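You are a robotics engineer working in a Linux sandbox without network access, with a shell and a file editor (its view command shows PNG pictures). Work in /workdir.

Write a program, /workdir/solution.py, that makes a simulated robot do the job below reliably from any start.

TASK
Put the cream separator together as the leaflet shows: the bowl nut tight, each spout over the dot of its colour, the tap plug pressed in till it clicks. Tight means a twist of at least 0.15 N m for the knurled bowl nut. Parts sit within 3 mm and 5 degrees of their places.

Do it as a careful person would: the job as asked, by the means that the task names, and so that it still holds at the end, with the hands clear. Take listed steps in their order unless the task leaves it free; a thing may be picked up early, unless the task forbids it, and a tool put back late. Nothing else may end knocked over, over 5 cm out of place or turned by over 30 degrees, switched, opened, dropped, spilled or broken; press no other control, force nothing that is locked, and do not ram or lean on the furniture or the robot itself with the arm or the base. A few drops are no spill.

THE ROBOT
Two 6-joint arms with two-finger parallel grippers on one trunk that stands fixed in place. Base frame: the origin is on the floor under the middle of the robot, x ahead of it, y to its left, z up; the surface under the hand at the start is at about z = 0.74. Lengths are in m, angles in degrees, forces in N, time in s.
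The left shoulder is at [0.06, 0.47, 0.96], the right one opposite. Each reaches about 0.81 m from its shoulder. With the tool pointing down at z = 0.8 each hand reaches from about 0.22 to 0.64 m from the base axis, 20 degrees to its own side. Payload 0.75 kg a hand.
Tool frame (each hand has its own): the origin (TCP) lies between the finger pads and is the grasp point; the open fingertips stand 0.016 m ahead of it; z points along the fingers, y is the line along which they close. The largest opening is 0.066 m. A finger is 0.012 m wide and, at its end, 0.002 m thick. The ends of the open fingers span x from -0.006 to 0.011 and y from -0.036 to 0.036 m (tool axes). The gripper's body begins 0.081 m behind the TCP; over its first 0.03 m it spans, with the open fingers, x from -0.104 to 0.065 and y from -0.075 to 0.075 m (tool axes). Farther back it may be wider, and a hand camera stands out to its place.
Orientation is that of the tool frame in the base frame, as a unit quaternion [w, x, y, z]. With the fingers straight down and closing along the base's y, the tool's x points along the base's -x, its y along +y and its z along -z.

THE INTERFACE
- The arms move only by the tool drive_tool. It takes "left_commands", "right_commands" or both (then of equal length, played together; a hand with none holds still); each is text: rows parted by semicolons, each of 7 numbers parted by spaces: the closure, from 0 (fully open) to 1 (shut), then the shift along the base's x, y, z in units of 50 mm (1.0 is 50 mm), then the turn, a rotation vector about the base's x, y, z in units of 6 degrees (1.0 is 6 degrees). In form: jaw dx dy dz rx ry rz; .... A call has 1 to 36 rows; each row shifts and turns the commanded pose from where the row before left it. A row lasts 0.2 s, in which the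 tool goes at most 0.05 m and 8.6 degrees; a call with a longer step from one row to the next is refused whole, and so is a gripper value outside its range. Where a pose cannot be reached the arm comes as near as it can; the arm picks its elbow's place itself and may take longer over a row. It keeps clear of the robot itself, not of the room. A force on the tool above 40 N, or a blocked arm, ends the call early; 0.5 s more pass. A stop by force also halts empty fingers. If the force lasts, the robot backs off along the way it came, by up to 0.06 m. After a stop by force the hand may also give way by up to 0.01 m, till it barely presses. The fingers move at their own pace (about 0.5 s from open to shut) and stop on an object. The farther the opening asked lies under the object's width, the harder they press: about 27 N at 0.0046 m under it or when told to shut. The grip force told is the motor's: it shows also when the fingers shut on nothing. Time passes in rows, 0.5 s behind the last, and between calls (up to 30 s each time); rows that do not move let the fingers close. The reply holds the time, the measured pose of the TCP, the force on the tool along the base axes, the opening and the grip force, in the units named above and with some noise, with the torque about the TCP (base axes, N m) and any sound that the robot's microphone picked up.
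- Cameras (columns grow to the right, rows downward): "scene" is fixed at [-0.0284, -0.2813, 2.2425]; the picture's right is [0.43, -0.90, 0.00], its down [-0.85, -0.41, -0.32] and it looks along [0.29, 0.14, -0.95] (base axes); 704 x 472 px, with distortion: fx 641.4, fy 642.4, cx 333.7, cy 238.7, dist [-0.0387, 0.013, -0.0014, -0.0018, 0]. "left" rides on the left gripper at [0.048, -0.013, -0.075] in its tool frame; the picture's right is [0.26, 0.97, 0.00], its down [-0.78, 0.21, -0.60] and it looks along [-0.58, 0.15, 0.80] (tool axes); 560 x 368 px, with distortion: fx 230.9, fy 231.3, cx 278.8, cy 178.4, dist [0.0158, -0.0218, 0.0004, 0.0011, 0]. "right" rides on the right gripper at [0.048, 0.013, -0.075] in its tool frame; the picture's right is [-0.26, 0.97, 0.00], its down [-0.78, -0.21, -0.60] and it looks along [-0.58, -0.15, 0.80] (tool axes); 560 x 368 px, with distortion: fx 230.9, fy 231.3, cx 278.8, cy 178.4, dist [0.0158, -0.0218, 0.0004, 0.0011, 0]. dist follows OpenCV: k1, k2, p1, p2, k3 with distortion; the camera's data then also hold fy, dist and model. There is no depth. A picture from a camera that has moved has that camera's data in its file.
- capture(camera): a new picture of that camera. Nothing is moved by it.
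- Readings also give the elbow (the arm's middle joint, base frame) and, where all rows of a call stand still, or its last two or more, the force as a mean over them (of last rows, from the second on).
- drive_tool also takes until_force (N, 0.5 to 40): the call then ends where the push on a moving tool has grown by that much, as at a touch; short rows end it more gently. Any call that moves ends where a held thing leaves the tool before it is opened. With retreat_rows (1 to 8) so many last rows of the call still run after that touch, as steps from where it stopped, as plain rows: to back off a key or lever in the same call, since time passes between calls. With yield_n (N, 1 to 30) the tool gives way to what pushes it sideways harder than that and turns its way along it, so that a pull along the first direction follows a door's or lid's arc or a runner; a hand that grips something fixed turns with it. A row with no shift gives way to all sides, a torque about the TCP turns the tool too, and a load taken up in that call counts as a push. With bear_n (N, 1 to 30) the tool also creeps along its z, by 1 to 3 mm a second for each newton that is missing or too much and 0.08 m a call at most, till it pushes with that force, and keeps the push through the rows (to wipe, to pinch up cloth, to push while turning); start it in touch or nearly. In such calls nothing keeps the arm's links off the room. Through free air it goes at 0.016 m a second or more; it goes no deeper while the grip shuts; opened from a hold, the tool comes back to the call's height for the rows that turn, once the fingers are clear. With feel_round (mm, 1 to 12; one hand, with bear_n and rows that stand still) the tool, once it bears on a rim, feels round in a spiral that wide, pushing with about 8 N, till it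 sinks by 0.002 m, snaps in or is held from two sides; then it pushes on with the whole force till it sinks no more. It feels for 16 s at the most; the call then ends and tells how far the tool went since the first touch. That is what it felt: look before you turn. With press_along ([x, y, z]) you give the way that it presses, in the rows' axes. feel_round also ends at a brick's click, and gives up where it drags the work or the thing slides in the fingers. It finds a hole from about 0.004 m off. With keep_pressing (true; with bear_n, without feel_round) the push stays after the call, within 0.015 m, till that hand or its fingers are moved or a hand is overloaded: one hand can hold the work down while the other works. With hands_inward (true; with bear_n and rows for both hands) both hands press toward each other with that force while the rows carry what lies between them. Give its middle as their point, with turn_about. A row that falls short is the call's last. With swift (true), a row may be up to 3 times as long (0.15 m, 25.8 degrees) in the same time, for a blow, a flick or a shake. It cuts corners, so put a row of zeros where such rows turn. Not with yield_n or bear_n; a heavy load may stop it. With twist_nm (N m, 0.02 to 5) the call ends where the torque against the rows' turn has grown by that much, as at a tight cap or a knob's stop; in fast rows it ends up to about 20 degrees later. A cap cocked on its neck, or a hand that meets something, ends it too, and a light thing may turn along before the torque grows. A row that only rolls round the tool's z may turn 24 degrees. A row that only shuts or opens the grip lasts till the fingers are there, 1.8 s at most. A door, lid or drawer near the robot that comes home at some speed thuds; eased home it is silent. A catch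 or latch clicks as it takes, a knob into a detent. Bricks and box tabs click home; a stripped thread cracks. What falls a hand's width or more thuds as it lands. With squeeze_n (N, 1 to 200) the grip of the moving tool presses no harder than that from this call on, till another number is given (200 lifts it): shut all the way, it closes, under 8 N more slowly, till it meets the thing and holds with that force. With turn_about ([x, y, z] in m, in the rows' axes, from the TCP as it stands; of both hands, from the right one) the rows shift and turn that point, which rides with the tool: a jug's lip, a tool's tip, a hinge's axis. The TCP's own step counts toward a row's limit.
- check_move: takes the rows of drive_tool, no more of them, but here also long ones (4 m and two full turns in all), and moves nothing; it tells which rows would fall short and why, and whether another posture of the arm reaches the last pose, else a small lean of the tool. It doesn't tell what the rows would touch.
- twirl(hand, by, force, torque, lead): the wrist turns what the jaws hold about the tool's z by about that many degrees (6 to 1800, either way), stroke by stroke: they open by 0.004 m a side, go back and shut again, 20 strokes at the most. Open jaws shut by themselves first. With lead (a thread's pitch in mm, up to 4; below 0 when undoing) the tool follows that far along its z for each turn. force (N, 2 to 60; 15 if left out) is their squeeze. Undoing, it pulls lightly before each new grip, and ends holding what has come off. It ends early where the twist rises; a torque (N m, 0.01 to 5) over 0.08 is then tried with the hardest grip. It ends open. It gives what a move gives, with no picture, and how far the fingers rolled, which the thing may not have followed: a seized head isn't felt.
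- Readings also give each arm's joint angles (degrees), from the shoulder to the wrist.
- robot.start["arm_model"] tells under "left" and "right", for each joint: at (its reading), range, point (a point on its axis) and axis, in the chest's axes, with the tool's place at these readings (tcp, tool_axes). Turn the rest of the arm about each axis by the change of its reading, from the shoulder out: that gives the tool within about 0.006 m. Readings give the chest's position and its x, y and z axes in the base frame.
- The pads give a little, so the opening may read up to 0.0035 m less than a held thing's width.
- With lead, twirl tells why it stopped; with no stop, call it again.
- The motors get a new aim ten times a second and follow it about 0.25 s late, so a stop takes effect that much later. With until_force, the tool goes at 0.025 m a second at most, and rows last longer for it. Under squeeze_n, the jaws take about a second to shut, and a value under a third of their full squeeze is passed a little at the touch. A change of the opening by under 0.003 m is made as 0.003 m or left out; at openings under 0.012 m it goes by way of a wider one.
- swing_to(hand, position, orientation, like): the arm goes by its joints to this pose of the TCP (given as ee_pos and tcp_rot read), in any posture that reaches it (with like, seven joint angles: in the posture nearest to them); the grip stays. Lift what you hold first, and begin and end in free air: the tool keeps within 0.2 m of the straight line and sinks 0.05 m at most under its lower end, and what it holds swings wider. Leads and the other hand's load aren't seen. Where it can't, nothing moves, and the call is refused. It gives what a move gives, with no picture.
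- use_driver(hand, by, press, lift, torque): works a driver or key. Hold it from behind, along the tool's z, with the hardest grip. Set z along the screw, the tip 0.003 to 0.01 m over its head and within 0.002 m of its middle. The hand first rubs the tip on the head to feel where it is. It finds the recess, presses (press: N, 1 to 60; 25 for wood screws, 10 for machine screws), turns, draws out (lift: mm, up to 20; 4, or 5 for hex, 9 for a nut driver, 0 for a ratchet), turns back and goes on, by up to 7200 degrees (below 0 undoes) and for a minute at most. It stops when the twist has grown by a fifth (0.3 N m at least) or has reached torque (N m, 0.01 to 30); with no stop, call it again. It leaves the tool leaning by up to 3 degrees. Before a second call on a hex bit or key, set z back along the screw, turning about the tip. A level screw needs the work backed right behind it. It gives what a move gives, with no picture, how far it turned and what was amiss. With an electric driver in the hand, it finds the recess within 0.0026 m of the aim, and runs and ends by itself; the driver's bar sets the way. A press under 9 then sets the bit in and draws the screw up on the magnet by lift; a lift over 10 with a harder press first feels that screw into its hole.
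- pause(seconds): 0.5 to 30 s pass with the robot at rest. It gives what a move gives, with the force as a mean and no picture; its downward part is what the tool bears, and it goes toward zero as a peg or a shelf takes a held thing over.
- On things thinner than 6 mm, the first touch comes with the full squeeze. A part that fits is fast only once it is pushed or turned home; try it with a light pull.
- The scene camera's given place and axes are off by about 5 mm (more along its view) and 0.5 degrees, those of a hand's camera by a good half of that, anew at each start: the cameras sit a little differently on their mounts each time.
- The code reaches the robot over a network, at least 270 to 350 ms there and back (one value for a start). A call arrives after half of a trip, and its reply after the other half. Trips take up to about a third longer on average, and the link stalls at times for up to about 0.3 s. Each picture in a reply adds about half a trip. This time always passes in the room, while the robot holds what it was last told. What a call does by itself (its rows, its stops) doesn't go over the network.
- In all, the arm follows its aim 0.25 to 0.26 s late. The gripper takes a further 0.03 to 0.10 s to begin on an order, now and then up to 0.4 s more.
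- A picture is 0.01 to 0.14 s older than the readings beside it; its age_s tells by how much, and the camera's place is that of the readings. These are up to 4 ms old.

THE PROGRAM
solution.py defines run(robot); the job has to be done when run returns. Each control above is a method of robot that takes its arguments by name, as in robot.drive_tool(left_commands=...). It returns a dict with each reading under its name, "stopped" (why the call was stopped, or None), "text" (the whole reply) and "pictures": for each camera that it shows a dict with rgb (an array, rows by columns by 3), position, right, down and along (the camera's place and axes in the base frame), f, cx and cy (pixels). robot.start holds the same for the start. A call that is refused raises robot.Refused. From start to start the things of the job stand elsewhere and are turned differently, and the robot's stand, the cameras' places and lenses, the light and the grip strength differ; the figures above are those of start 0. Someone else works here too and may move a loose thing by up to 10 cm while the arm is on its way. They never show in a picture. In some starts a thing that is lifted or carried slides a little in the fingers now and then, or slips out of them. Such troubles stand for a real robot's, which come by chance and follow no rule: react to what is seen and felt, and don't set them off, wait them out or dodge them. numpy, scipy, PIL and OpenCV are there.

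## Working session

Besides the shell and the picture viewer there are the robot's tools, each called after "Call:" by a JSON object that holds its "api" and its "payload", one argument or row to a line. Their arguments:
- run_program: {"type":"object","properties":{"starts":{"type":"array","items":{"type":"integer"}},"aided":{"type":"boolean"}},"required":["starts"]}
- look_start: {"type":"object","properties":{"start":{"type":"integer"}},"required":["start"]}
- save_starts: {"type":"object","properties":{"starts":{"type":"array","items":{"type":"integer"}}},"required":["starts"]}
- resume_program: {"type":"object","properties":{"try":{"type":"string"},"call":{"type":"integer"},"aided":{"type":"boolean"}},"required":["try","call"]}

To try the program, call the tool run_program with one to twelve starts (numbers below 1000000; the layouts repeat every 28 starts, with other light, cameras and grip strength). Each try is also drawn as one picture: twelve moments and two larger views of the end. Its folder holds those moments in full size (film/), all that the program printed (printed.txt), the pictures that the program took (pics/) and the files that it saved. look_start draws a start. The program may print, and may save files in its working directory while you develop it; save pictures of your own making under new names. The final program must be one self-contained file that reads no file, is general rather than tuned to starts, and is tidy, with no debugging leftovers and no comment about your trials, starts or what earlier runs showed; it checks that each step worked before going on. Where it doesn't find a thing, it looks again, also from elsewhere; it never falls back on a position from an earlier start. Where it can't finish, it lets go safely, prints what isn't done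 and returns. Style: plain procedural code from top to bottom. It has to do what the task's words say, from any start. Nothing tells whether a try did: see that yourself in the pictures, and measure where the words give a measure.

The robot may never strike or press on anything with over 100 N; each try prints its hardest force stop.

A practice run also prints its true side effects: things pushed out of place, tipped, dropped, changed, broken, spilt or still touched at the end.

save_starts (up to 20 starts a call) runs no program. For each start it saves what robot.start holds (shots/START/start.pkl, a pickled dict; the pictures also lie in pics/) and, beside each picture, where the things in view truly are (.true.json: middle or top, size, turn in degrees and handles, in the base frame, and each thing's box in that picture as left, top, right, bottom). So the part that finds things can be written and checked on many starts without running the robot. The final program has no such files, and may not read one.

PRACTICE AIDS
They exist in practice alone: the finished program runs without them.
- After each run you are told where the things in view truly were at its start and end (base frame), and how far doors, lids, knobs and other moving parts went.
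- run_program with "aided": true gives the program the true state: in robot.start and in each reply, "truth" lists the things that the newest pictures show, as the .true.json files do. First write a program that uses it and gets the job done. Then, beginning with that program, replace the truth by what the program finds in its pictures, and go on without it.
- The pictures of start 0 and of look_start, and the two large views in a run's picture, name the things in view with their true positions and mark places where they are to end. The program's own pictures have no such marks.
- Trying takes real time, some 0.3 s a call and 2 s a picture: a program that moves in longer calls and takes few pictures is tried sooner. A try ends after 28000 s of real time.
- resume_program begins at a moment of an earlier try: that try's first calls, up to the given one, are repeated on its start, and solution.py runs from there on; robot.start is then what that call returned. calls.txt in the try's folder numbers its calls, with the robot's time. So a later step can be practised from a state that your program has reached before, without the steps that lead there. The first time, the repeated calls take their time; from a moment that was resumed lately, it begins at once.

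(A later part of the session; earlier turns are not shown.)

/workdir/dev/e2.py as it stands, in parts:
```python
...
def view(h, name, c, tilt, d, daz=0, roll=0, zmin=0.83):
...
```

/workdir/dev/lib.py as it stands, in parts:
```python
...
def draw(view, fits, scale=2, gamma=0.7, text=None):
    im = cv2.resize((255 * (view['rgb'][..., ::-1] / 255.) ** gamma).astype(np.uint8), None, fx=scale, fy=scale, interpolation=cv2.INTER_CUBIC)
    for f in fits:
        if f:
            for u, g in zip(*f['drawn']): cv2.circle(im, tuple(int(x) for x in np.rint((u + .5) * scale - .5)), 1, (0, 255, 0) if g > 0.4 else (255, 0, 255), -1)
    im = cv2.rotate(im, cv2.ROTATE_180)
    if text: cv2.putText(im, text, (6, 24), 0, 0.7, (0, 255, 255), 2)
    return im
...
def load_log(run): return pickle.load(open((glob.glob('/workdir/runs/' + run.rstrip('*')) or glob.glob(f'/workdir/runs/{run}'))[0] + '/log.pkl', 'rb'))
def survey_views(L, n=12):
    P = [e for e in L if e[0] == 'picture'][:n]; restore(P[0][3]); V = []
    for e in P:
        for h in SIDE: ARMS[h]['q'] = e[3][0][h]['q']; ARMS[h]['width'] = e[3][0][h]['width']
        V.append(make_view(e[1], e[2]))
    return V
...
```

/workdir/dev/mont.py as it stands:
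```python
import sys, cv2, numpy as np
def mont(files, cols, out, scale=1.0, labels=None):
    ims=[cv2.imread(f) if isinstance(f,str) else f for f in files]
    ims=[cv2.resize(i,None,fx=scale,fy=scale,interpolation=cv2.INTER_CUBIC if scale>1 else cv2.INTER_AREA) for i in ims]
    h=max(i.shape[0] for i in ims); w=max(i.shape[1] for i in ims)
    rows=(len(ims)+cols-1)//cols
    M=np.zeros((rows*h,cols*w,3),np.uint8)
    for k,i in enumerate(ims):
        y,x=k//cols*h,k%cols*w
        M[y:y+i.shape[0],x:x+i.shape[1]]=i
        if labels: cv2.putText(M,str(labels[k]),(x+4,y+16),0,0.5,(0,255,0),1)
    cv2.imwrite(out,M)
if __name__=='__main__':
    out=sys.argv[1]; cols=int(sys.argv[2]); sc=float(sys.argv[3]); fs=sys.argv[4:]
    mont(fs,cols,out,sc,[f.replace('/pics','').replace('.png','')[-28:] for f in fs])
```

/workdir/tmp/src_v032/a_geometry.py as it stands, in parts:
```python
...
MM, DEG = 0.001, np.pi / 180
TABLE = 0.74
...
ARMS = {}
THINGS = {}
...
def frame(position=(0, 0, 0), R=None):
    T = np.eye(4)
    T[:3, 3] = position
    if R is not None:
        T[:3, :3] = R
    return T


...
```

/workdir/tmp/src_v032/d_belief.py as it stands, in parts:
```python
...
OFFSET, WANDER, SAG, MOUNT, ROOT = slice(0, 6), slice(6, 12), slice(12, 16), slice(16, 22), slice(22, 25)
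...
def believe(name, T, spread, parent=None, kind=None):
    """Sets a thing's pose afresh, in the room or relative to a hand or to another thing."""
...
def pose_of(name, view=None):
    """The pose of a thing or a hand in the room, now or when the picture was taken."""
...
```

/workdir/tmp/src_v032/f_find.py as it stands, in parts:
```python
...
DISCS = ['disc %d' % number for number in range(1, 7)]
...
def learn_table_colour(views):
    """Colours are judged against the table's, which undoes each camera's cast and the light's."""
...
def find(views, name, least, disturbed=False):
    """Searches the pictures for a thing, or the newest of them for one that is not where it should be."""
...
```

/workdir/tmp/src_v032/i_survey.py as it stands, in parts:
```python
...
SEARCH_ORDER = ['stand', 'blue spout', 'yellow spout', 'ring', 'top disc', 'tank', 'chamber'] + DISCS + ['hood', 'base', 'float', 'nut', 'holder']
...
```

```bash
cd /workdir && cat src/e_vision* && cat src/c_shapes* && cat dev/dbg.py
```

```text
# ---------------------------------------------------------------- seeing

BINS = 8


def given_camera(picture):
    u, _, v = np.linalg.svd(np.array([picture['right'], picture['down'], picture['along']], float).T)
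    return frame(picture['position'], u @ v)


def project(view, points):
    """Pixels of points that are given in the camera's frame."""
    xy = points[..., :2] / np.maximum(points[..., 2:], 0.003)
    x, y = xy[..., 0], xy[..., 1]
    k1, k2, p1, p2 = view['dist'][:4]
    r2 = np.minimum(x * x + y * y, 2.5)
    radial = 1 + k1 * r2 + k2 * r2 * r2
    bent = np.stack([x * radial + 2 * p1 * x * y + p2 * (r2 + 2 * x * x), y * radial + p1 * (r2 + 2 * y * y) + 2 * p2 * x * y], -1)
    return bent * view['focal'] + view['centre']


def edge_pixels(view, T, points, tangents):
    at = project(view, carry(T, points))
    along = project(view, carry(T, points + 1e-4 * tangents)) - at
    along /= np.linalg.norm(along, axis=1, keepdims=True) + 1e-12
    return at, np.c_[-along[:, 1], along[:, 0]]


def pixel_values(image, at):
    """Values at whole pixels, zero outside the picture."""
    columns, rows = np.rint(at).astype(int).T
    inside = (columns >= 0) & (rows >= 0) & (columns < image.shape[1]) & (rows < image.shape[0])
    return (image[rows * inside, columns * inside].T * inside).T


def clear_of_fingers(view):
    clear = np.zeros(view['size'], np.uint8)
    clear[5:-5, 5:-5] = 1
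    tool = invert(camera_mount(view['hand']))
    for side in (1, -1):
        for hull in FINGER_HULLS:
            corners = project(view, carry(tool, (hull + [0, view['width'] / 2, 0]) * [1, side, 1]))
            cv2.fillConvexPoly(clear, cv2.convexHull(np.rint(corners).astype(np.int32)), 0)
    return cv2.erode(clear, np.ones((7, 7)))


def blank_view(hand, q, width=OPENING):
    """A view without a picture, to tell what would show from there."""
    view = dict(ARMS[hand]['lens'], q=q, width=width)
    other = other_hand(hand)
    view.update(clear=clear_of_fingers(view), other_hand=(tool_pose(other), hand_balls(ARMS[other]['width'])))
    return view


def make_view(hand, picture):
    q = inverse(hand, given_camera(picture) @ invert(ARMS[hand]['mount']))
    if q is not None:
        ARMS[hand]['q'] = q
    for side, arm in ARMS.items():
        let_wander(side, arm['q'])
    image = cv2.GaussianBlur(16 * np.sqrt(picture['rgb'].astype(np.float32) + 8), (0, 0), 0.7)
    return dict(blank_view(hand, ARMS[hand]['q'], ARMS[hand]['width']), rgb=picture['rgb'], image=image)


def photograph(hand):
    reply = STATE['robot'].capture(camera=hand)
    picture = reply['pictures'][hand]
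    record_picture(hand, picture, reply.get('truth'))  #dbg
    return make_view(hand, picture)


def edge_maps(view):
    """For each direction of an edge's normal, how much more edge lies at a pixel than round about."""
    if 'maps' not in view:
        gx, gy = (cv2.Sobel(view['image'], cv2.CV_32F, *order, scale=1 / 8) for order in ((1, 0), (0, 1)))
        cosine, sine = (gx * gx - gy * gy).mean(2), 2 * (gx * gy).mean(2)
        size = np.hypot(cosine, sine) + 1e-6
        strength = size / (size + 9) * view['clear']
        view['maps'] = []
        for angle in np.arange(BINS, dtype=np.float32) * 2 * np.pi / BINS:
            response = strength * np.maximum((cosine * np.cos(angle) + sine * np.sin(angle)) / size, 0) ** 2
            view['maps'].append(cv2.GaussianBlur(response, (0, 0), 0.8) - 0.8 * cv2.GaussianBlur(response, (0, 0), 4))
    return view['maps']


def hidden(points, eye, outline):
    """Which points have a solid of revolution between them and the eye, all in that solid's frame."""
    rays = eye - points
    length = np.linalg.norm(rays, axis=1, keepdims=True)
    (x, y, z), (u, v, w) = points.T[..., None], (rays / length).T[..., None]
    (r0, z0), (r1, z1) = outline[:-1].T, outline[1:].T
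    flat = np.abs(z1 - z0) < 1e-6
    slope = (r1 - r0) / np.where(flat, 1, z1 - z0)
    radius = r0 + slope * (z - z0)
    a, b, c = u * u + v * v - (slope * w) ** 2, x * u + y * v - radius * slope * w, x * x + y * y - radius ** 2
    with np.errstate(all='ignore'):
        t = (z0 - z) / w
        reach = np.hypot(x + t * u, y + t * v)
        hit = flat & (t > 1e-4) & (t < length) & ((reach - r0) * (reach - r1) <= 0)
        root = np.sqrt(b * b - a * c)
        for t in ((-b - root) / a, (-b + root) / a):
            part = (z + t * w - z0) / (z1 - z0)
            hit |= ~flat & (t > 1e-4) & (t < length) & (part >= 0) & (part <= 1)
    return hit.any(1)


def body_edges(solid, eye, spacing):
    """Points on a solid's corner circles and flanks, their tangents and the way out of the solid."""
    outline = solid['outline']
    sides = np.diff(outline, axis=0)
    outward = sides[:, ::-1] * [1, -1] / np.linalg.norm(sides, axis=1, keepdims=True)
    rows = []
    for corner, below, above in zip(outline, np.r_[[[0, -1]], outward], np.r_[outward, outward[-1:]]):
        count = max(10, int(2 * np.pi * corner[0] / spacing)) if corner[0] > 0 else 0
        angles = np.arange(count) * 2 * np.pi / max(count, 1)
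        if solid['rounded']:
            to_eye = np.c_[eye[0] * np.cos(angles) + eye[1] * np.sin(angles), np.full(count, eye[2])] - corner
            angles = angles[(to_eye @ below) * (to_eye @ above) < 0]
        rows.append(np.c_[angles, np.tile(np.r_[corner, below + above, 1, 0, 0], (len(angles), 1))])
    for corner, side, way in zip(outline, sides, outward):
        if abs(side[1]) > 3 * MM:
            cosine = (corner[0] + side[0] / side[1] * (eye[2] - corner[1])) / np.hypot(eye[0], eye[1])
            count = max(1, int(np.hypot(*side) / spacing)) if abs(cosine) < 0.97 else 0
            for sign in (1, -1):
                angle = np.arctan2(eye[1], eye[0]) + sign * np.arccos(np.clip(cosine, -1, 1))
                along = corner + side * ((np.arange(count) + 0.5) / max(count, 1))[:, None]
                rows.append(np.c_[np.full(count, angle), along, np.tile(np.r_[way, 0, side / np.hypot(*side)], (count, 1))])
    angle, r, z, out_r, out_z, round_, along_r, along_z = np.concatenate(rows).T
    c, s = np.cos(angle), np.sin(angle)
    return np.c_[r * c, r * s, z], np.c_[along_r * c - round_ * s, along_r * s + round_ * c, along_z], np.c_[out_r * c, out_r * s, out_z]


def blocked(kind, T, points):
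    """Which points, in the camera's frame, lie behind a thing of this kind at the pose T."""
    out = np.zeros(len(points), bool)
    for solid in SHAPES[kind]:
        back = invert(T @ solid['place'])
        out |= hidden(carry(back, points), back[:3, 3], solid['outline'])
    return out


def visible_edges(view, kind, T, pitch=4.0, solids=None):
    """Edge points and tangents, in its own frame, that a thing at the pose T turns to the camera."""
    found = []
    for solid in SHAPES[kind][:solids]:
        eye = invert(T @ solid['place'])[:3, 3]
        spacing = pitch * np.linalg.norm(eye - solid['outline'][:, 1].mean() * UP) / view['focal'][0]
        points, tangents, outward = body_edges(solid, eye, spacing * (0.6 if solid['rounded'] else 1))
        R = solid['place'][:3, :3]
        found.append(np.c_[carry(solid['place'], points), tangents @ R.T, outward @ R.T])
    points, tangents, outward = np.hsplit(np.concatenate(found), 3)
    seen = ~blocked(kind, T, carry(T, points + 0.2 * MM * outward))
    return points[seen], tangents[seen]


def behind_box(back, half, points):
    """Which points, in the camera's frame, have a box before them."""
    rays = points @ back[:3, :3].T + 1e-9
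    crossings = np.array([(-half - back[:3, 3]) / rays, (half - back[:3, 3]) / rays])
    enter, leave = crossings.min(0).max(1), crossings.max(0).min(1)
    return (0 < enter) & (enter < np.minimum(leave, 0.99))


def uncovered(view, name, points):
    """Which points, in the camera's frame, are in the picture and hidden by no hand and no other thing."""
    free = (pixel_values(view['clear'], project(view, points)) > 0) & (points[:, 2] > 0.02)
    room = invert(camera_pose(view))
    T, balls = view['other_hand']
    centres, lengths = carry(room @ T, balls[:, :3]), np.linalg.norm(points, axis=1, keepdims=True)
    along = points / lengths @ centres.T
    free &= ~(((centres ** 2).sum(1) - along ** 2 < balls[:, 3] ** 2) & (along > 0) & (along < lengths)).any(1)
    for back, half in fixtures():
        free &= ~behind_box(back @ invert(room), half, points)
    for other, thing in THINGS.items():
        if other != name and not thing['lost'] and free.any():
            T = room @ pose_of(other, view)
            rays = points[free]
            nearest = rays * np.clip(rays @ T[:3, 3] / (rays * rays).sum(1), 0, 1)[:, None]
            near = np.flatnonzero(free)[np.linalg.norm(nearest - T[:3, 3], axis=1) < REACH[thing['kind']]]
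            if len(near):
                free[near] = ~blocked(thing['kind'], T, points[near] * (1 - 1.5 * MM / lengths[near]))
    return free


REACH = {kind: max(np.linalg.norm(solid['place'][:3, 3]) + np.hypot(*solid['outline'].T).max() for solid in solids)
         for kind, solids in SHAPES.items()}


def sum_over_shifts(images, at, reach):
    """For each shift of the points by up to reach pixels, the sum of each one's image at its place."""
    total = np.zeros((2 * reach + 1, 2 * reach + 1), np.float32)
    for image, (column, row) in zip(images, np.rint(at).astype(int) - reach):
        patch = image[max(row, 0):max(row + 2 * reach + 1, 0), max(column, 0):max(column + 2 * reach + 1, 0)]
        total[max(-row, 0):max(-row, 0) + patch.shape[0], max(-column, 0):max(-column, 0) + patch.shape[1]] += patch
    return total


def direction_bins(normals):
    return np.rint(np.arctan2(normals[:, 1], normals[:, 0]) / np.pi * BINS).astype(int) % BINS


def match_scores(view, at, normals, reach):
    maps = edge_maps(view)
    seen = sum_over_shifts([view['clear']] * len(at), at, reach)
    return sum_over_shifts([maps[k] for k in direction_bins(normals)], at, reach) / np.maximum(seen, 0.7 * len(at))


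def nearest_edges(view, at, normals, reach):
    """How far along each normal the likeliest edge lies, and its strength (zero where there is none)."""
    steps = np.arange(-reach - 1, reach + 1.01, 0.5)
    lanes = []
    for aside in (-1.2, 0, 1.2):
        grid = ((at + aside * normals[:, ::-1] * [1, -1])[:, None] + steps[:, None] * normals[:, None]).astype(np.float32)
        lanes.append(cv2.remap(view['image'], grid[..., 0], grid[..., 1], cv2.INTER_CUBIC, borderMode=cv2.BORDER_REPLICATE))
    section = sum(lanes) / 3
    slope = np.linalg.norm(section[:, 2:] - section[:, :-2], axis=2) / np.sqrt(3)
    inner = slope[:, 1:-1]
    merit = (inner >= slope[:, :-2]) * (inner > slope[:, 2:]) * (inner > 2) * np.sqrt(inner) * np.exp(-(steps[2:-2] / reach) ** 2)
    rows, best = np.arange(len(at)), merit.argmax(1)
    before, peak, after = slope[rows, best], slope[rows, best + 1], slope[rows, best + 2]
    offset = steps[best + 2] + 0.25 * (before - after) / np.minimum(before - 2 * peak + after, -1e-6)
    return offset, peak * (merit.max(1) > 0)


def pixel_rates(view, T, points, normals):
    """How a nudge of the pose T moves each point along its normal in the picture."""
    P = carry(T, points)
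    scaled = normals * view['focal'] / P[:, 2:]
    rate = np.c_[scaled, -(scaled * P[:, :2]).sum(1) / P[:, 2]]
    return np.c_[rate, np.cross(P - T[:3, 3], rate)]


def pull_to_edges(view, fit, points, targets, normals, weights, tolerance):
    """Moves the fitted pose so that the points meet their targets, as far as its prior lets it."""
    weights = weights * 25 / (25 + weights.sum()) / 0.3 ** 2
    for _ in range(3):
        misses = ((targets - project(view, carry(fit['T'], points))) * normals).sum(1)
        J = pixel_rates(view, fit['T'], points, normals)
        weighted = J.T * weights / (1 + (misses / tolerance) ** 2)
        H, away = weighted @ J, difference(fit['T'], fit['prior'])
        balance = np.linalg.solve(np.eye(6) + H @ fit['C'], weighted @ misses + H @ away)
        fit.update(T=nudged(fit['T'], fit['C'] @ balance - away), information=H, pull=balance, surprise=balance @ fit['C'] @ balance)


def coarse_match(view, fit, points, tangents, limit):
    """Slides and scales the edges over the picture as far as the pose is in doubt."""
    at, normals = edge_pixels(view, fit['T'], points, tangents)
    middle, centre = at.mean(0), points.mean(0)
    radial = (at - middle) / np.maximum(np.linalg.norm(at - middle, axis=1, keepdims=True), 1e-6)
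    slide = pixel_rates(view, fit['T'], np.array([centre, centre]), np.eye(2))
    slide = slide @ fit['C'] @ slide.T + np.eye(2)
    size = np.linalg.norm(at - middle, axis=1).mean()
    grow = pixel_rates(view, fit['T'], points, radial).mean(0) - pixel_rates(view, fit['T'], centre[None], radial.mean(0)[None])[0]
    steps = min(int(2.5 * np.sqrt(grow @ fit['C'] @ grow) / 1.5), 4)
    reach = int(min(3.5 * np.sqrt(slide.diagonal().max()), limit))
    shifts = np.stack(np.meshgrid(*[np.arange(-reach, reach + 1)] * 2), -1)
    unlikely = 0.004 * ((shifts @ np.linalg.inv(slide)) * shifts).sum(2)
    best = None
    for step in range(-steps, steps + 1):
        scaled = middle + (at - middle) * (1 + 1.5 * step / size)
        scores = match_scores(view, scaled, normals, reach) - unlikely
        if best is None or scores.max() > best[0]:
            best = scores.max(), scaled + shifts.reshape(-1, 2)[scores.argmax()]
    pull_to_edges(view, fit, np.r_[points, points], np.r_[best[1], best[1]], np.repeat(np.eye(2), len(at), 0), np.full(2 * len(at), 0.01), 1e3)


def swing_pipe(view, name, fit):
    """Turns a fitted spout about its axis, as far as that is in doubt, to where its pipe shows best."""
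    T, solid = fit['T'], SHAPES[name][1]
    points, tangents = visible_edges(view, name, T, 3.0)
    outside = np.hypot(points[:, 0], points[:, 1]) > 0.06
    points, tangents = points[outside], tangents[outside]
    if len(points) < 10 or uncovered(view, name, carry(T, points)).sum() < 10:
        return
    doubt = max(np.sqrt(T[:3, 2] @ fit['C'][3:, 3:] @ T[:3, 2]), 0.5 * DEG)
    core, maps = carry(solid['place'], np.outer(np.arange(64, 116, 4) * MM, UP)), np.array(edge_maps(view)).transpose(1, 2, 0)
    best = -np.inf, T
    for yaw in np.arange(-3.5 * doubt, 3.5 * doubt, 0.4 * DEG):
        swung = T @ frame(R=about_z(yaw))
        at, normals = edge_pixels(view, swung, points, tangents)
        edges = pixel_values(maps, at)[np.arange(len(at)), direction_bins(normals)].mean()
        colour = pixel_values(tint_map(view, TINT[name]), project(view, carry(swung, core))).mean()
        best = max(best, (edges + 0.2 * colour - 0.002 * (yaw / doubt) ** 2, swung), key=lambda trial: trial[0])
    fit['T'] = best[1]


def fit_pose(view, name, edges=None, limit=60):
    """Fits a thing to the picture near where it is believed to be; None if too little of it shows."""
    T, A = predict(view, name)
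    fit = {'T': T, 'prior': T, 'C': A @ STATE['P'] @ A.T}
    for reach in (None, 3, 2, 1.5):
        if reach == 2 and name in DOTS:
            swing_pipe(view, name, fit)
        if edges is not None:
            points, tangents = edges
        elif reach in (None, 3) or reach == 2 and name in DOTS:
            points, tangents = visible_edges(view, THINGS[name]['kind'], fit['T'])
            free = uncovered(view, name, carry(fit['T'], points))
            points, tangents, fit['shown'] = points[free], tangents[free], free.mean() if len(free) else 0
        if len(points) < 12:
            return None
        if reach is None:
            coarse_match(view, fit, points, tangents, limit)
            continue
        at, normals = edge_pixels(view, fit['T'], points, tangents)
        offsets, strength = nearest_edges(view, at, normals, reach)
        pull_to_edges(view, fit, points, at + offsets[:, None] * normals, normals, np.minimum(strength / 8, 1), 0.15 * reach + 0.2)
    at, normals = edge_pixels(view, fit['T'], points, tangents)
    offsets, strength = nearest_edges(view, at, normals, 1.5)
    matches = np.minimum(strength / 5, 1) * np.exp(-(offsets / 0.9) ** 2)
    fit.update(quality=matches.mean(), count=len(points), outlying=matches[np.hypot(points[:, 0], points[:, 1]) > 0.065])
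    fit['drawn'] = at, matches  #dbg
    return fit


def finger_edges(width):
    points, tangents = [], []
    for side in (1, -1):
        corners = (FINGER_EDGE + [0, width / 2, 0]) * [1, side, 1]
        for a, b, parts in zip(corners, corners[1:], (np.linspace(0.2, 0.95, 24), np.linspace(0.25, 0.75, 8), np.linspace(0.05, 0.8, 24))):
            points += [a + part * (b - a) for part in parts]
            tangents += [(b - a) / np.linalg.norm(b - a)] * len(parts)
    return np.array(points), np.array(tangents)


def calibrate_mount(view):
    """Finds how the camera sits on the hand from the outline of the open fingers."""
    view['clear'] = np.ones_like(view['clear'])
    fit = fit_pose(view, view['hand'], finger_edges(view['width']))
    view.pop('maps', None)
    if fit['quality'] > 0.7:
        absorb(view, view['hand'], dict(fit, information=4 * fit['information']))
    view['clear'] = clear_of_fingers(view)
    record('mount', view['hand'], fit['quality'])  #dbg
    return fit['quality'] > 0.7


def start_up(robot):
    STATE.update(robot=robot, P=np.zeros((0, 0)), rack=[], leaflet=[], missed=[], heard='')
    THINGS.clear()
    for hand in SIDE:
        ARMS[hand] = {'jaw': 0.0, 'way': np.zeros(6), 'errors': np.zeros(len(ARM_SPREAD)), 'slot': new_slot(ARM_SPREAD)}
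    take_readings(robot.start)
    for hand, arm in ARMS.items():
        arm['aim'] = arm['q'] + lead(hand, arm['q'], arm['way'])
        arm['seen_at'] = arm['q']
        picture = robot.start['pictures'][hand]
        arm['mount'] = invert(forward(hand, arm['q'])) @ given_camera(picture)
        arm['lens'] = {'hand': hand, 'size': picture['rgb'].shape[:2], 'dist': picture['dist'],
                       'focal': np.array([picture['f'], picture['fy']]), 'centre': np.array([picture['cx'], picture['cy']])}
    for hand in SIDE:
        calibrate_mount(make_view(hand, robot.start['pictures'][hand]))


def surface_points(kind, T):
    """Points on the side of a thing that faces the camera, in the camera's frame."""
    solid = SHAPES[kind][0]
    outline, eye = solid['outline'], invert(T)[:3, 3]
    angles = np.arange(12) * np.pi / 6
    points = []
    for corner, side in zip(outline, np.diff(outline, axis=0)):
        length = np.hypot(*side)
        count = max(1, round(length / (0.3 * outline[:, 0].max())))
        for r, z in corner + side * ((np.arange(count) + 0.5) / count)[:, None]:
            outward = np.c_[np.cos(angles) * side[1], np.sin(angles) * side[1], np.full(12, -side[0])] / length
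            ring = np.c_[r * np.cos(angles), r * np.sin(angles), np.full(12, z)] + 0.2 * MM * outward
            facing = ((eye - ring) * outward).sum(1) / np.linalg.norm(eye - ring, axis=1)
            points.append(ring[facing * length * r > 0.02 * outline[:, 0].max() ** 2])
    points = carry(T, np.concatenate(points))
    return points[~blocked(kind, T, points)]


# ---------------------------------------------------------------- the parts

def body(outline, place=None, rounded=False):
    """A solid of revolution: (radius, height) corners in mm, up the outside and down the inside."""
    return {'outline': np.reshape(outline, (-1, 2)) * MM, 'place': frame() if place is None else place, 'rounded': rounded}


def box(place, x, y, z):
    """A box by its ranges in mm along the axes of a place."""
    ranges = np.array([x, y, z]) * MM
    return invert(place @ frame(ranges.mean(1))), (ranges[:, 1] - ranges[:, 0]) / 2


def cup(height, inside):
    """A cup that stands with its foot lip in the chamfered rim of the one below."""
    return body([45, 0, 45, 7.8, 52, 7.8, 52, height, 47.3, height, 45.8, height - 1.5] + inside)


def pipe(height):
    return body([7, 56, 7, 117.5, 4.8, 117.5], frame(height * MM * UP, about_y(100.4 * DEG)))


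DOTS = {'blue spout': np.array([-44, 62.5, 7.4]) * MM, 'yellow spout': np.array([-44, -62.5, 7.4]) * MM}
SHAPES = {
    'stand': [body([50.3, 7, 35.2, 20.3, 35.2, 61.3, 52, 75, 52, 96.8, 47.3, 96.8, 45.8, 95.3, 45.8, 75.7, 12.1, 75.7, 12.1, 88, 5, 88, 5, 111, 0, 111])],
    'base': [body([35.2, 0, 35.2, 4.8, 28.1, 4.8, 28.1, 8.8, 13, 8.8, 13, 30.2, 8, 30.2, 8, 73, 4.6, 74.6, 4.6, 87, 0, 87])],
    'ring': [body([29.8, 0, 35, 0, 35, 4.8, 29.8, 4.8, 29.8, 0])],
    'disc': [body([29.7, 0, 29.7, 2.6, 13, 24.6, 8.45, 24.6])],
    'top disc': [body([29.7, 0, 29.7, 2.6, 11.7, 24, 11.7, 34.7, 8.4, 34.7])],
    'hood': [body([35.1, 0, 35.1, 28, 16, 54.1, 16, 66, 8.2, 66])],
    'nut': [body([14.55, 0, 14.55, 13, 5, 13])],
    'blue spout': [cup(58, [45.8, 39, 42, 39, 42, 45, 38.9, 45, 38.9, 36, 45.8, 36, 45.8, 8, 42.5, 8, 42.5, 0, 45, 0]), pipe(55.6)],
    'yellow spout': [cup(42, [45.8, 15, 25, 15, 25, 21, 21.8, 21, 21.8, 12, 42.5, 12, 42.5, 0, 45, 0]), pipe(31.6)],
    'chamber': [cup(46, [45.8, 11, 30, 11, 30, 17, 27.8, 17, 27.8, 11, 3.5, 11])],
    'float': [body([25, 0, 25, 10, 23, 12, 7, 12, 7, 24, 5, 26, 0, 26], rounded=True)],
    'tank': [body([45, 0, 45, 8, 52, 8, 80, 50, 80, 80, 76.3, 80, 76.3, 50.2, 47.9, 11.1, 10, 11.1, 10, 26, 5.8, 26])],
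    'holder': [body([24, 0, 24, 4.6, 12, 4.6, 12, 20, 4.4, 20])],
    'plug': [body([0, 0, 4.4, 0, 4.4, 14, 7.6, 14, 7.6, 18.2, 5.05, 18.2, 5.05, 63.7, 11.7, 63.7, 11.7, 82, 0, 82])],
}

# The stand's plate, and what rises from it: column, bridge, crank and handle. Ranges in mm from the spindle.
PLATE = (-72, 170), (-77, 77), (0, 7)
FITTINGS = [((90, 154), (-23, 23), (0, 126)), ((30, 90), (-20, 20), (0, 56)), ((113, 131), (-47, -23), (35, 112)), ((111, 133), (-100, -46), (33, 55))]

# The outline of a finger as its camera sees it, and two hulls round it: x, distance from the pad, z.
FINGER_EDGE = np.array([[-19.16, 5.12, -35.02], [-1.15, 0.15, 15.09], [8.54, 0.63, 16.58], [16.7, 19.3, -24.86]]) * MM
FINGERTIP = FINGER_EDGE[2] * [1, 0, 1]
FINGER_HULLS = [np.array([[-1.2, 0.1, 15.1], [8.5, 0.6, 16.6], [-30, 8.1, -65], [20.8, 28.6, -45.6], [-30, 33, -65]]) * MM,
                np.array([[16, 23, -36], [23, 32, -39], [35, 5, -59], [32, 18, -78], [-19, 31, -70], [-30, 8.1, -65]]) * MM]


import pickle, time, copy
np.set_printoptions(precision=4, suppress=True, linewidth=200)
LOG = []
CALLS = [0]
def record(*entry): LOG.append(entry)
def snapshot(): return copy.deepcopy((ARMS, THINGS, {k: (v.astype(np.float32) if k == 'P' else v) for k, v in STATE.items() if k not in ('robot', 'reply', 'views')}))
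def record_picture(hand, picture, truth=None): LOG.append(('picture', hand, picture, snapshot(), truth, CALLS[0]))
def _grip():
    import copyreg, types
    copyreg.pickle(Grip, lambda g: (types.SimpleNamespace, (), dict(g._asdict())))
def save_log():
    import copyreg, types
    copyreg.pickle(Grip, lambda g: (types.SimpleNamespace, (), dict(g._asdict())))
    try: pickle.dump(LOG, open('log.pkl', 'wb'))
    except Exception as e: print('log not saved', e)
def note(*words):
    text = ' '.join(('%.2f' % w if isinstance(w, float) else str(np.round(w, 1)) if isinstance(w, np.ndarray) else str(w)) for w in words)
    LOG.append(('note', CALLS[0], text, time.time(), STATE.get('reply', {}).get('time')))
def checkpoint(label): LOG.append(('checkpoint', label, CALLS[0], copy.deepcopy((ARMS, THINGS, {k: v for k, v in STATE.items() if k not in ('robot', 'reply', 'views')}))))
class Counted:
    def __init__(self, robot): self.robot = robot
    def __getattr__(self, name):
        f = getattr(self.robot, name)
        if name in ('start', 'Refused'): return f
        def call(**k):
            CALLS[0] += 1
            return f(**k)
        return call
def load_checkpoint(robot, run, label):
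    import glob
    e = [e for e in pickle.load(open(glob.glob('/workdir/runs/%s*' % run)[0] + '/log.pkl', 'rb')) if e[0] == 'checkpoint' and e[1] == label][-1]
    a, t, s = e[3]; ARMS.update(a); THINGS.update(t); STATE.update(s); STATE['robot'] = robot; CALLS[0] = e[2]
def truth_of(*names):
    e = [e for e in LOG if e[0] == 'picture'][-1][4] or []
    return [(t['name'][:10], t['centre'][:2], t['foot_top_z'], t['yaw'], t['tilt']) for t in (e['things'] if isinstance(e, dict) else e) if 'foot_top_z' in t and any(n in t['name'] for n in names)]
def brief(t):
    t = (t['things'] if isinstance(t, dict) else t) or []
    return {x['name']: (x['centre'][0], x['centre'][1], x['foot_top_z'][0], x['yaw'], x['tilt']) for x in t if 'foot_top_z' in x and (x['foot_top_z'][0] > 0.8 or 'plug' in x['name'])}
```

```bash
cd /workdir && cat > dev/t71.py <<'E'
import sys; sys.path.insert(0,'/workdir/dev')
from lib import *
L = load_log('032_start68')
V = survey_views(L)
ims = [cv2.rotate(v['rgb'][..., ::-1].copy(), cv2.ROTATE_180) for v in V]
rows = [np.hstack(ims[i:i+3]) for i in range(0, 12, 3)]
cv2.imwrite('/workdir/tmp/m.png', np.vstack(rows))
for e in L:
    if e[0] == 'find': print(e[1], e[2][:8])
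P = [e for e in L if e[0] == 'picture']
t = P[0][4]; t = t['things'] if isinstance(t, dict) else t
seen = {}
for e in P[:12]:
    t = e[4]; t = t['things'] if isinstance(t, dict) else t
    for th in t: seen[th['name']] = th
for k, th in seen.items(): print(k, th.get('middle') or th.get('top'), th.get('turn'))
E
OMP_NUM_THREADS=1 python3 dev/t71.py 2>&1 | cut -c1-330 | head -n 70
```

```text
stand [(np.float64(0.62), array([ 0.397, -0.097])), (np.float64(0.61), array([ 0.406, -0.1  ])), (np.float64(0.5), array([ 0.42 , -0.083])), (0, array([ 0.555, -0.072])), (0, array([ 0.486, -0.085])), (0, array([ 0.554, -0.096])), (0, array([ 0.345, -0.193])), (0, array([ 0.383, -0.163]))]
blue spout [(np.float64(0.4), array([ 0.312, -0.257])), (0, array([ 0.316, -0.285])), (0, array([ 0.328, -0.294])), (0, array([ 0.315, -0.235])), (0, array([ 0.295, -0.26 ])), (0, array([ 0.345, -0.279]))]
yellow spout [(np.float64(0.43), array([ 0.282, -0.44 ])), (np.float64(0.43), array([ 0.289, -0.43 ])), (np.float64(0.26), array([ 0.277, -0.426])), (0, array([ 0.298, -0.406])), (0, array([ 0.29 , -0.406]))]
ring [(np.float64(0.72), array([0.259, 0.328]))]
top disc [(np.float64(0.61), array([0.369, 0.06 ])), (np.float64(0.6), array([0.36 , 0.075])), (np.float64(0.42), array([ 0.293, -0.437])), (np.float64(0.39), array([ 0.293, -0.484])), (0, array([0.46 , 0.265])), (0, array([0.462, 0.265])), (0, array([ 0.285, -0.416])), (0, array([ 0.284, -0.416]))]
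tank [(0, array([ 0.509, -0.5  ])), (0, array([ 0.544, -0.511])), (0, array([0.267, 0.085])), (0, array([ 0.545, -0.522])), (0, array([0.712, 0.165])), (0, array([0.695, 0.034])), (0, array([0.711, 0.161])), (0, array([0.65 , 0.069]))]
chamber [(np.float64(0.41), array([ 0.681, -0.235])), (0, array([ 0.72 , -0.237])), (np.float64(0.41), array([ 0.681, -0.235])), (0, array([ 0.709, -0.229])), (0, array([0.277, 0.052])), (0, array([0.715, 0.335])), (0, array([ 0.495, -0.497])), (0, array([0.339, 0.157]))]
disc 1 [(np.float64(0.72), array([0.262, 0.236]))]
disc 2 [(np.float64(0.6), array([0.269, 0.145])), (np.float64(0.72), array([0.362, 0.149]))]
disc 3 [(np.float64(0.59), array([0.27 , 0.143])), (np.float64(0.57), array([0.277, 0.051])), (np.float64(0.73), array([0.355, 0.239]))]
disc 4 [(np.float64(0.6), array([0.27 , 0.143])), (np.float64(0.54), array([0.277, 0.051])), (np.float64(0.68), array([0.345, 0.334])), (np.float64(0.44), array([0.678, 0.037])), (0, array([0.265, 0.068])), (np.float64(0.56), array([0.513, 0.06 ])), (np.float64(0.38), array([0.272, 0.17 ])), (np.float64(0.45), array([0.582, 0.23
disc 5 [(np.float64(0.6), array([0.271, 0.143])), (np.float64(0.54), array([0.277, 0.051])), (0, array([0.263, 0.068])), (0, array([0.678, 0.037])), (np.float64(0.56), array([0.513, 0.06 ])), (0, array([0.27 , 0.162])), (np.float64(0.46), array([0.587, 0.237])), (np.float64(0.47), array([ 0.684, -0.227]))]
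disc 6 [(np.float64(0.6), array([0.271, 0.143])), (np.float64(0.53), array([0.277, 0.051])), (0, array([0.678, 0.037])), (0, array([0.263, 0.068])), (np.float64(0.56), array([0.513, 0.06 ])), (np.float64(0.46), array([0.587, 0.237])), (0, array([0.27 , 0.162])), (np.float64(0.47), array([ 0.684, -0.227]))]
hood [(np.float64(0.79), array([0.481, 0.175]))]
base [(np.float64(0.69), array([0.521, 0.057])), (0, array([0.268, 0.142])), (np.float64(0.62), array([0.513, 0.068])), (0, array([0.595, 0.24 ])), (0, array([0.276, 0.05 ])), (0, array([0.595, 0.24 ])), (0, array([ 0.27 , -0.097])), (0, array([0.598, 0.244]))]
float [(np.float64(0.74), array([0.591, 0.239]))]
nut [(np.float64(0.84), array([0.491, 0.28 ]))]
holder [(np.float64(0.53), array([ 0.294, -0.437])), (np.float64(0.58), array([ 0.268, -0.098])), (0, array([0.691, 0.283])), (0, array([ 0.569, -0.162])), (0, array([0.695, 0.282])), (0, array([0.538, 0.181])), (0, array([ 0.294, -0.465])), (0, array([ 0.326, -0.257]))]
blue spout [(0, array([ 0.309, -0.269])), (np.float64(0.41), array([ 0.306, -0.259])), (0, array([ 0.312, -0.289])), (0, array([ 0.32 , -0.297])), (0, array([ 0.309, -0.235]))]
yellow spout [(np.float64(0.42), array([ 0.278, -0.438])), (np.float64(0.45), array([ 0.286, -0.433])), (np.float64(0.45), array([ 0.28 , -0.429])), (0, array([ 0.295, -0.457])), (0, array([ 0.284, -0.411])), (0, array([ 0.295, -0.412])), (0, array([ 0.281, -0.409]))]
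tank [(0, array([ 0.504, -0.5  ])), (0, array([ 0.513, -0.499])), (0, array([0.266, 0.084])), (0, array([ 0.545, -0.522])), (0, array([0.679, 0.349])), (0, array([ 0.495, -0.495])), (0, array([0.695, 0.034])), (0, array([0.709, 0.157]))]
chamber [(0, array([ 0.708, -0.233])), (0, array([ 0.716, -0.24 ])), (np.float64(0.41), array([ 0.68 , -0.237])), (0, array([0.277, 0.05 ])), (0, array([0.716, 0.332])), (0, array([0.679, 0.035])), (0, array([ 0.491, -0.494])), (0, array([0.662, 0.346]))]
disc 5 [(np.float64(0.6), array([0.27 , 0.142])), (np.float64(0.6), array([0.276, 0.05 ])), (np.float64(0.28), array([0.265, 0.065])), (np.float64(0.45), array([0.675, 0.037])), (np.float64(0.37), array([0.272, 0.17 ])), (np.float64(0.44), array([ 0.689, -0.231])), (np.float64(0.43), array([ 0.262, -0.098])), (0, array([ 0.695, 
disc 6 [(np.float64(0.6), array([0.276, 0.05 ])), (np.float64(0.28), array([0.265, 0.065])), (np.float64(0.45), array([0.675, 0.037])), (np.float64(0.44), array([ 0.69 , -0.231])), (np.float64(0.35), array([ 0.262, -0.098])), (0, array([ 0.695, -0.251])), (0, array([0.684, 0.171])), (0, array([ 0.513, -0.501]))]
holder [(np.float64(0.53), array([ 0.294, -0.437])), (np.float64(0.57), array([ 0.267, -0.098])), (0, array([0.536, 0.187])), (0, array([ 0.569, -0.162])), (0, array([0.545, 0.184])), (0, array([0.692, 0.28 ])), (0, array([ 0.324, -0.259])), (0, array([0.695, 0.281]))]
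blue spout []
blue spout []
blue spout [(0, array([ 0.309, -0.296])), (0, array([ 0.293, -0.234])), (0, array([ 0.295, -0.285])), (0, array([ 0.305, -0.276]))]
blue spout []
blue spout []
blue spout [(0, array([ 0.317, -0.199]))]
blue spout []
blue spout []
blue spout []
blue spout []
bowl base None None
sealing ring None None
cone disc None None
brass top disc None None
bowl hood None None
skim milk spout None None
cream spout None None
float chamber None None
milk float None None
milk tank None None
knurled bowl nut None None
```

View /workdir/tmp/m.png

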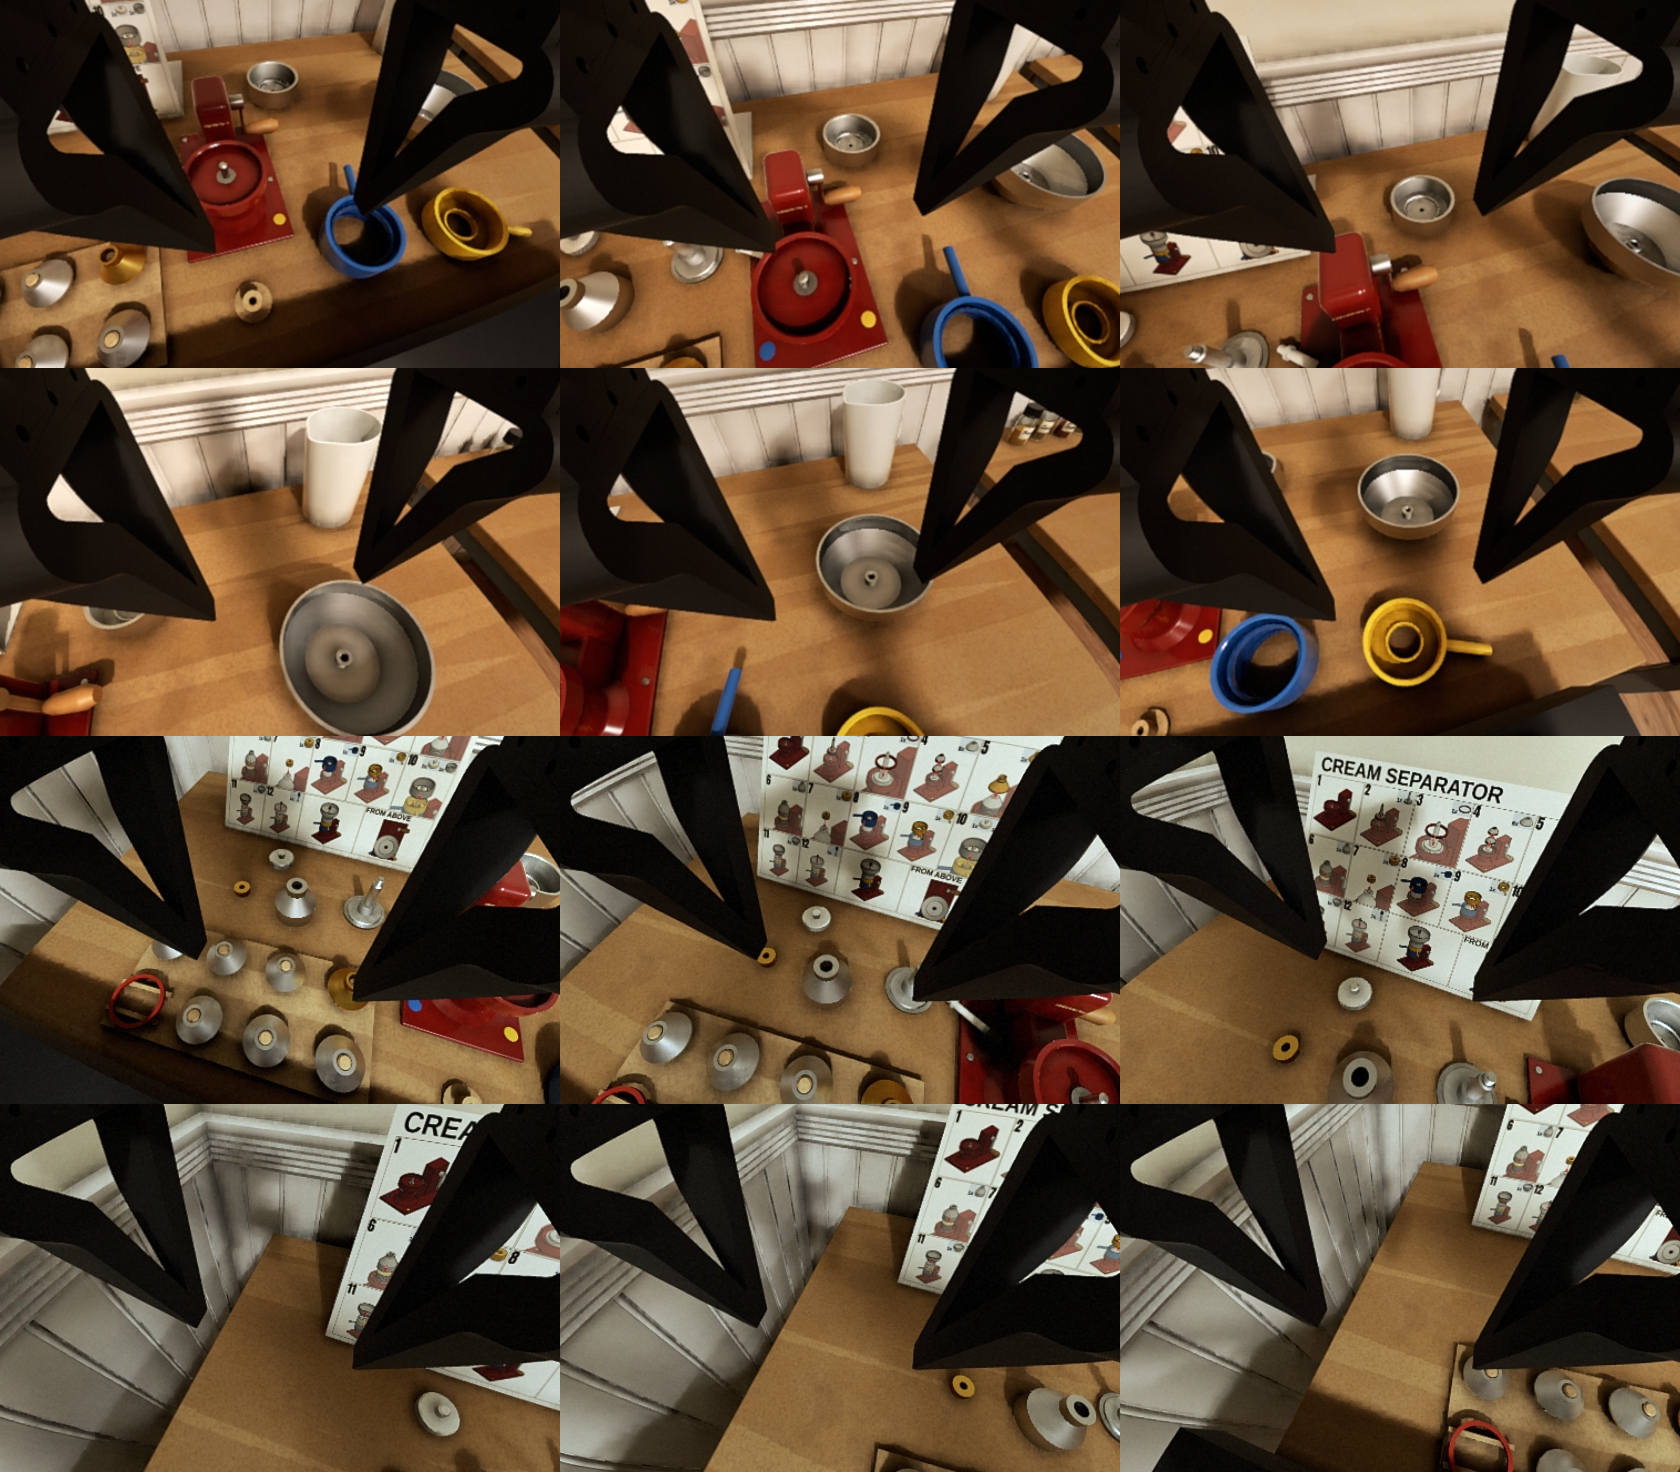

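```bash
cd /workdir && cat > dev/t72.py <<'E'
import sys; sys.path.insert(0,'/workdir/dev')
from lib import *
import lib
L = load_log(sys.argv[1])
V = survey_views(L)
learn_table_colour(V)
for name in SEARCH_ORDER + ['plug']:
    believe(name, frame([0.43, 0, TABLE]), np.zeros(6), kind='disc' if name in DISCS else name); THINGS[name]['lost'] = True
orig = lib.accept
ims = []
def acc(view, name, fit, least):
    r = orig(view, name, fit, least)
    i = [k for k, v in enumerate(V) if v is view][0]
    print(i, name, fit and (round(fit['quality'], 2), round(fit['shown'], 2), fit['count'], round(fit['surprise'], 1)), r is not None, (pose_of(name)[:3, 3] / MM).round(1), (ARMS[view['hand']]['errors'][OFFSET] / DEG).round(1))
    if fit: ims.append(draw(view, [fit], 2, text='%d %s' % (i, r is not None)))
    return r
lib.accept = acc
find(V, 'stand', 0.45)
ims = (ims + [ims[0] * 0] * 4)[:4]
cv2.imwrite('/workdir/tmp/m.png', np.vstack([np.hstack(ims[:2]), np.hstack(ims[2:])]))
P = [e for e in L if e[0] == 'picture']
seen = {}
for e in P[:12]:
    t = e[4]; t = t['things'] if isinstance(t, dict) else t
    for th in t or []: 
        if 'centre' in th: seen[th['name'] + (str(np.round(th['centre'][:2], 2)) if 'cone' in th['name'] else '')] = th
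for k, th in seen.items(): print(k, th['centre'], th.get('yaw'))
E
OMP_NUM_THREADS=1 python3 dev/t72.py 032_start68 2>&1 | cut -c1-330 | head -n 70
```

```text
0 stand (np.float64(0.51), np.float64(0.77), 215, np.float64(19.1)) True [430.7 -91.1 740. ] [ 0.1 -2.4 -1.7 -0.4  3.  -0.1]
2 stand (np.float64(0.26), np.float64(0.14), 42, np.float64(7.6)) False [430.7 -91.1 740. ] [ 0.1 -2.4 -1.7 -0.4  3.  -0.1]
1 stand (np.float64(0.34), np.float64(0.97), 295, np.float64(0.8)) False [430.7 -91.1 740. ] [ 0.1 -2.4 -1.7 -0.4  3.  -0.1]
7 stand (np.float64(0.65), np.float64(0.37), 118, np.float64(3.3)) True [427.  -89.6 740. ] [ 0.7  0.1 -0.1  2.  -2.1 -2.8]
8 stand None False [427.  -89.6 740. ] [ 0.7  0.1 -0.1  2.  -2.1 -2.8]
6 stand (np.float64(0.62), np.float64(0.26), 73, np.float64(9.5)) True [429.2 -92.1 740. ] [ 0.5  0.  -0.3  1.4 -1.3 -4.6]
3 stand None False [429.2 -92.1 740. ] [ 0.4 -2.5 -1.6 -0.6  3.1  0.1]
4 stand (np.float64(0.37), np.float64(0.17), 41, np.float64(3.0)) False [429.2 -92.1 740. ] [ 0.4 -2.5 -1.6 -0.6  3.1  0.1]
bowl base [0.5, 0.05, 0.783] -90.0
sealing ring [0.245, 0.319, 0.76] -87.0
cone disc[0.25 0.23] [0.25, 0.229, 0.772] -87.0
cone disc[0.26 0.14] [0.255, 0.139, 0.772] -87.0
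cone disc[0.26 0.05] [0.26, 0.049, 0.772] -87.0
cone disc[0.34 0.32] [0.335, 0.324, 0.772] -87.0
cone disc[0.34 0.23] [0.34, 0.234, 0.772] -87.0
cone disc[0.34 0.14] [0.345, 0.144, 0.772] -87.0
brass top disc [0.35, 0.054, 0.777] -87.0
bowl hood [0.466, 0.166, 0.773] 131.0
skim milk spout [0.331, -0.268, 0.769] -15.0
cream spout [0.27, -0.456, 0.761] -110.0
float chamber [0.652, -0.225, 0.763] 112.0
milk float [0.575, 0.227, 0.753] -77.0
milk tank [0.493, -0.492, 0.78] 159.0
knurled bowl nut [0.477, 0.271, 0.746] -98.0
```

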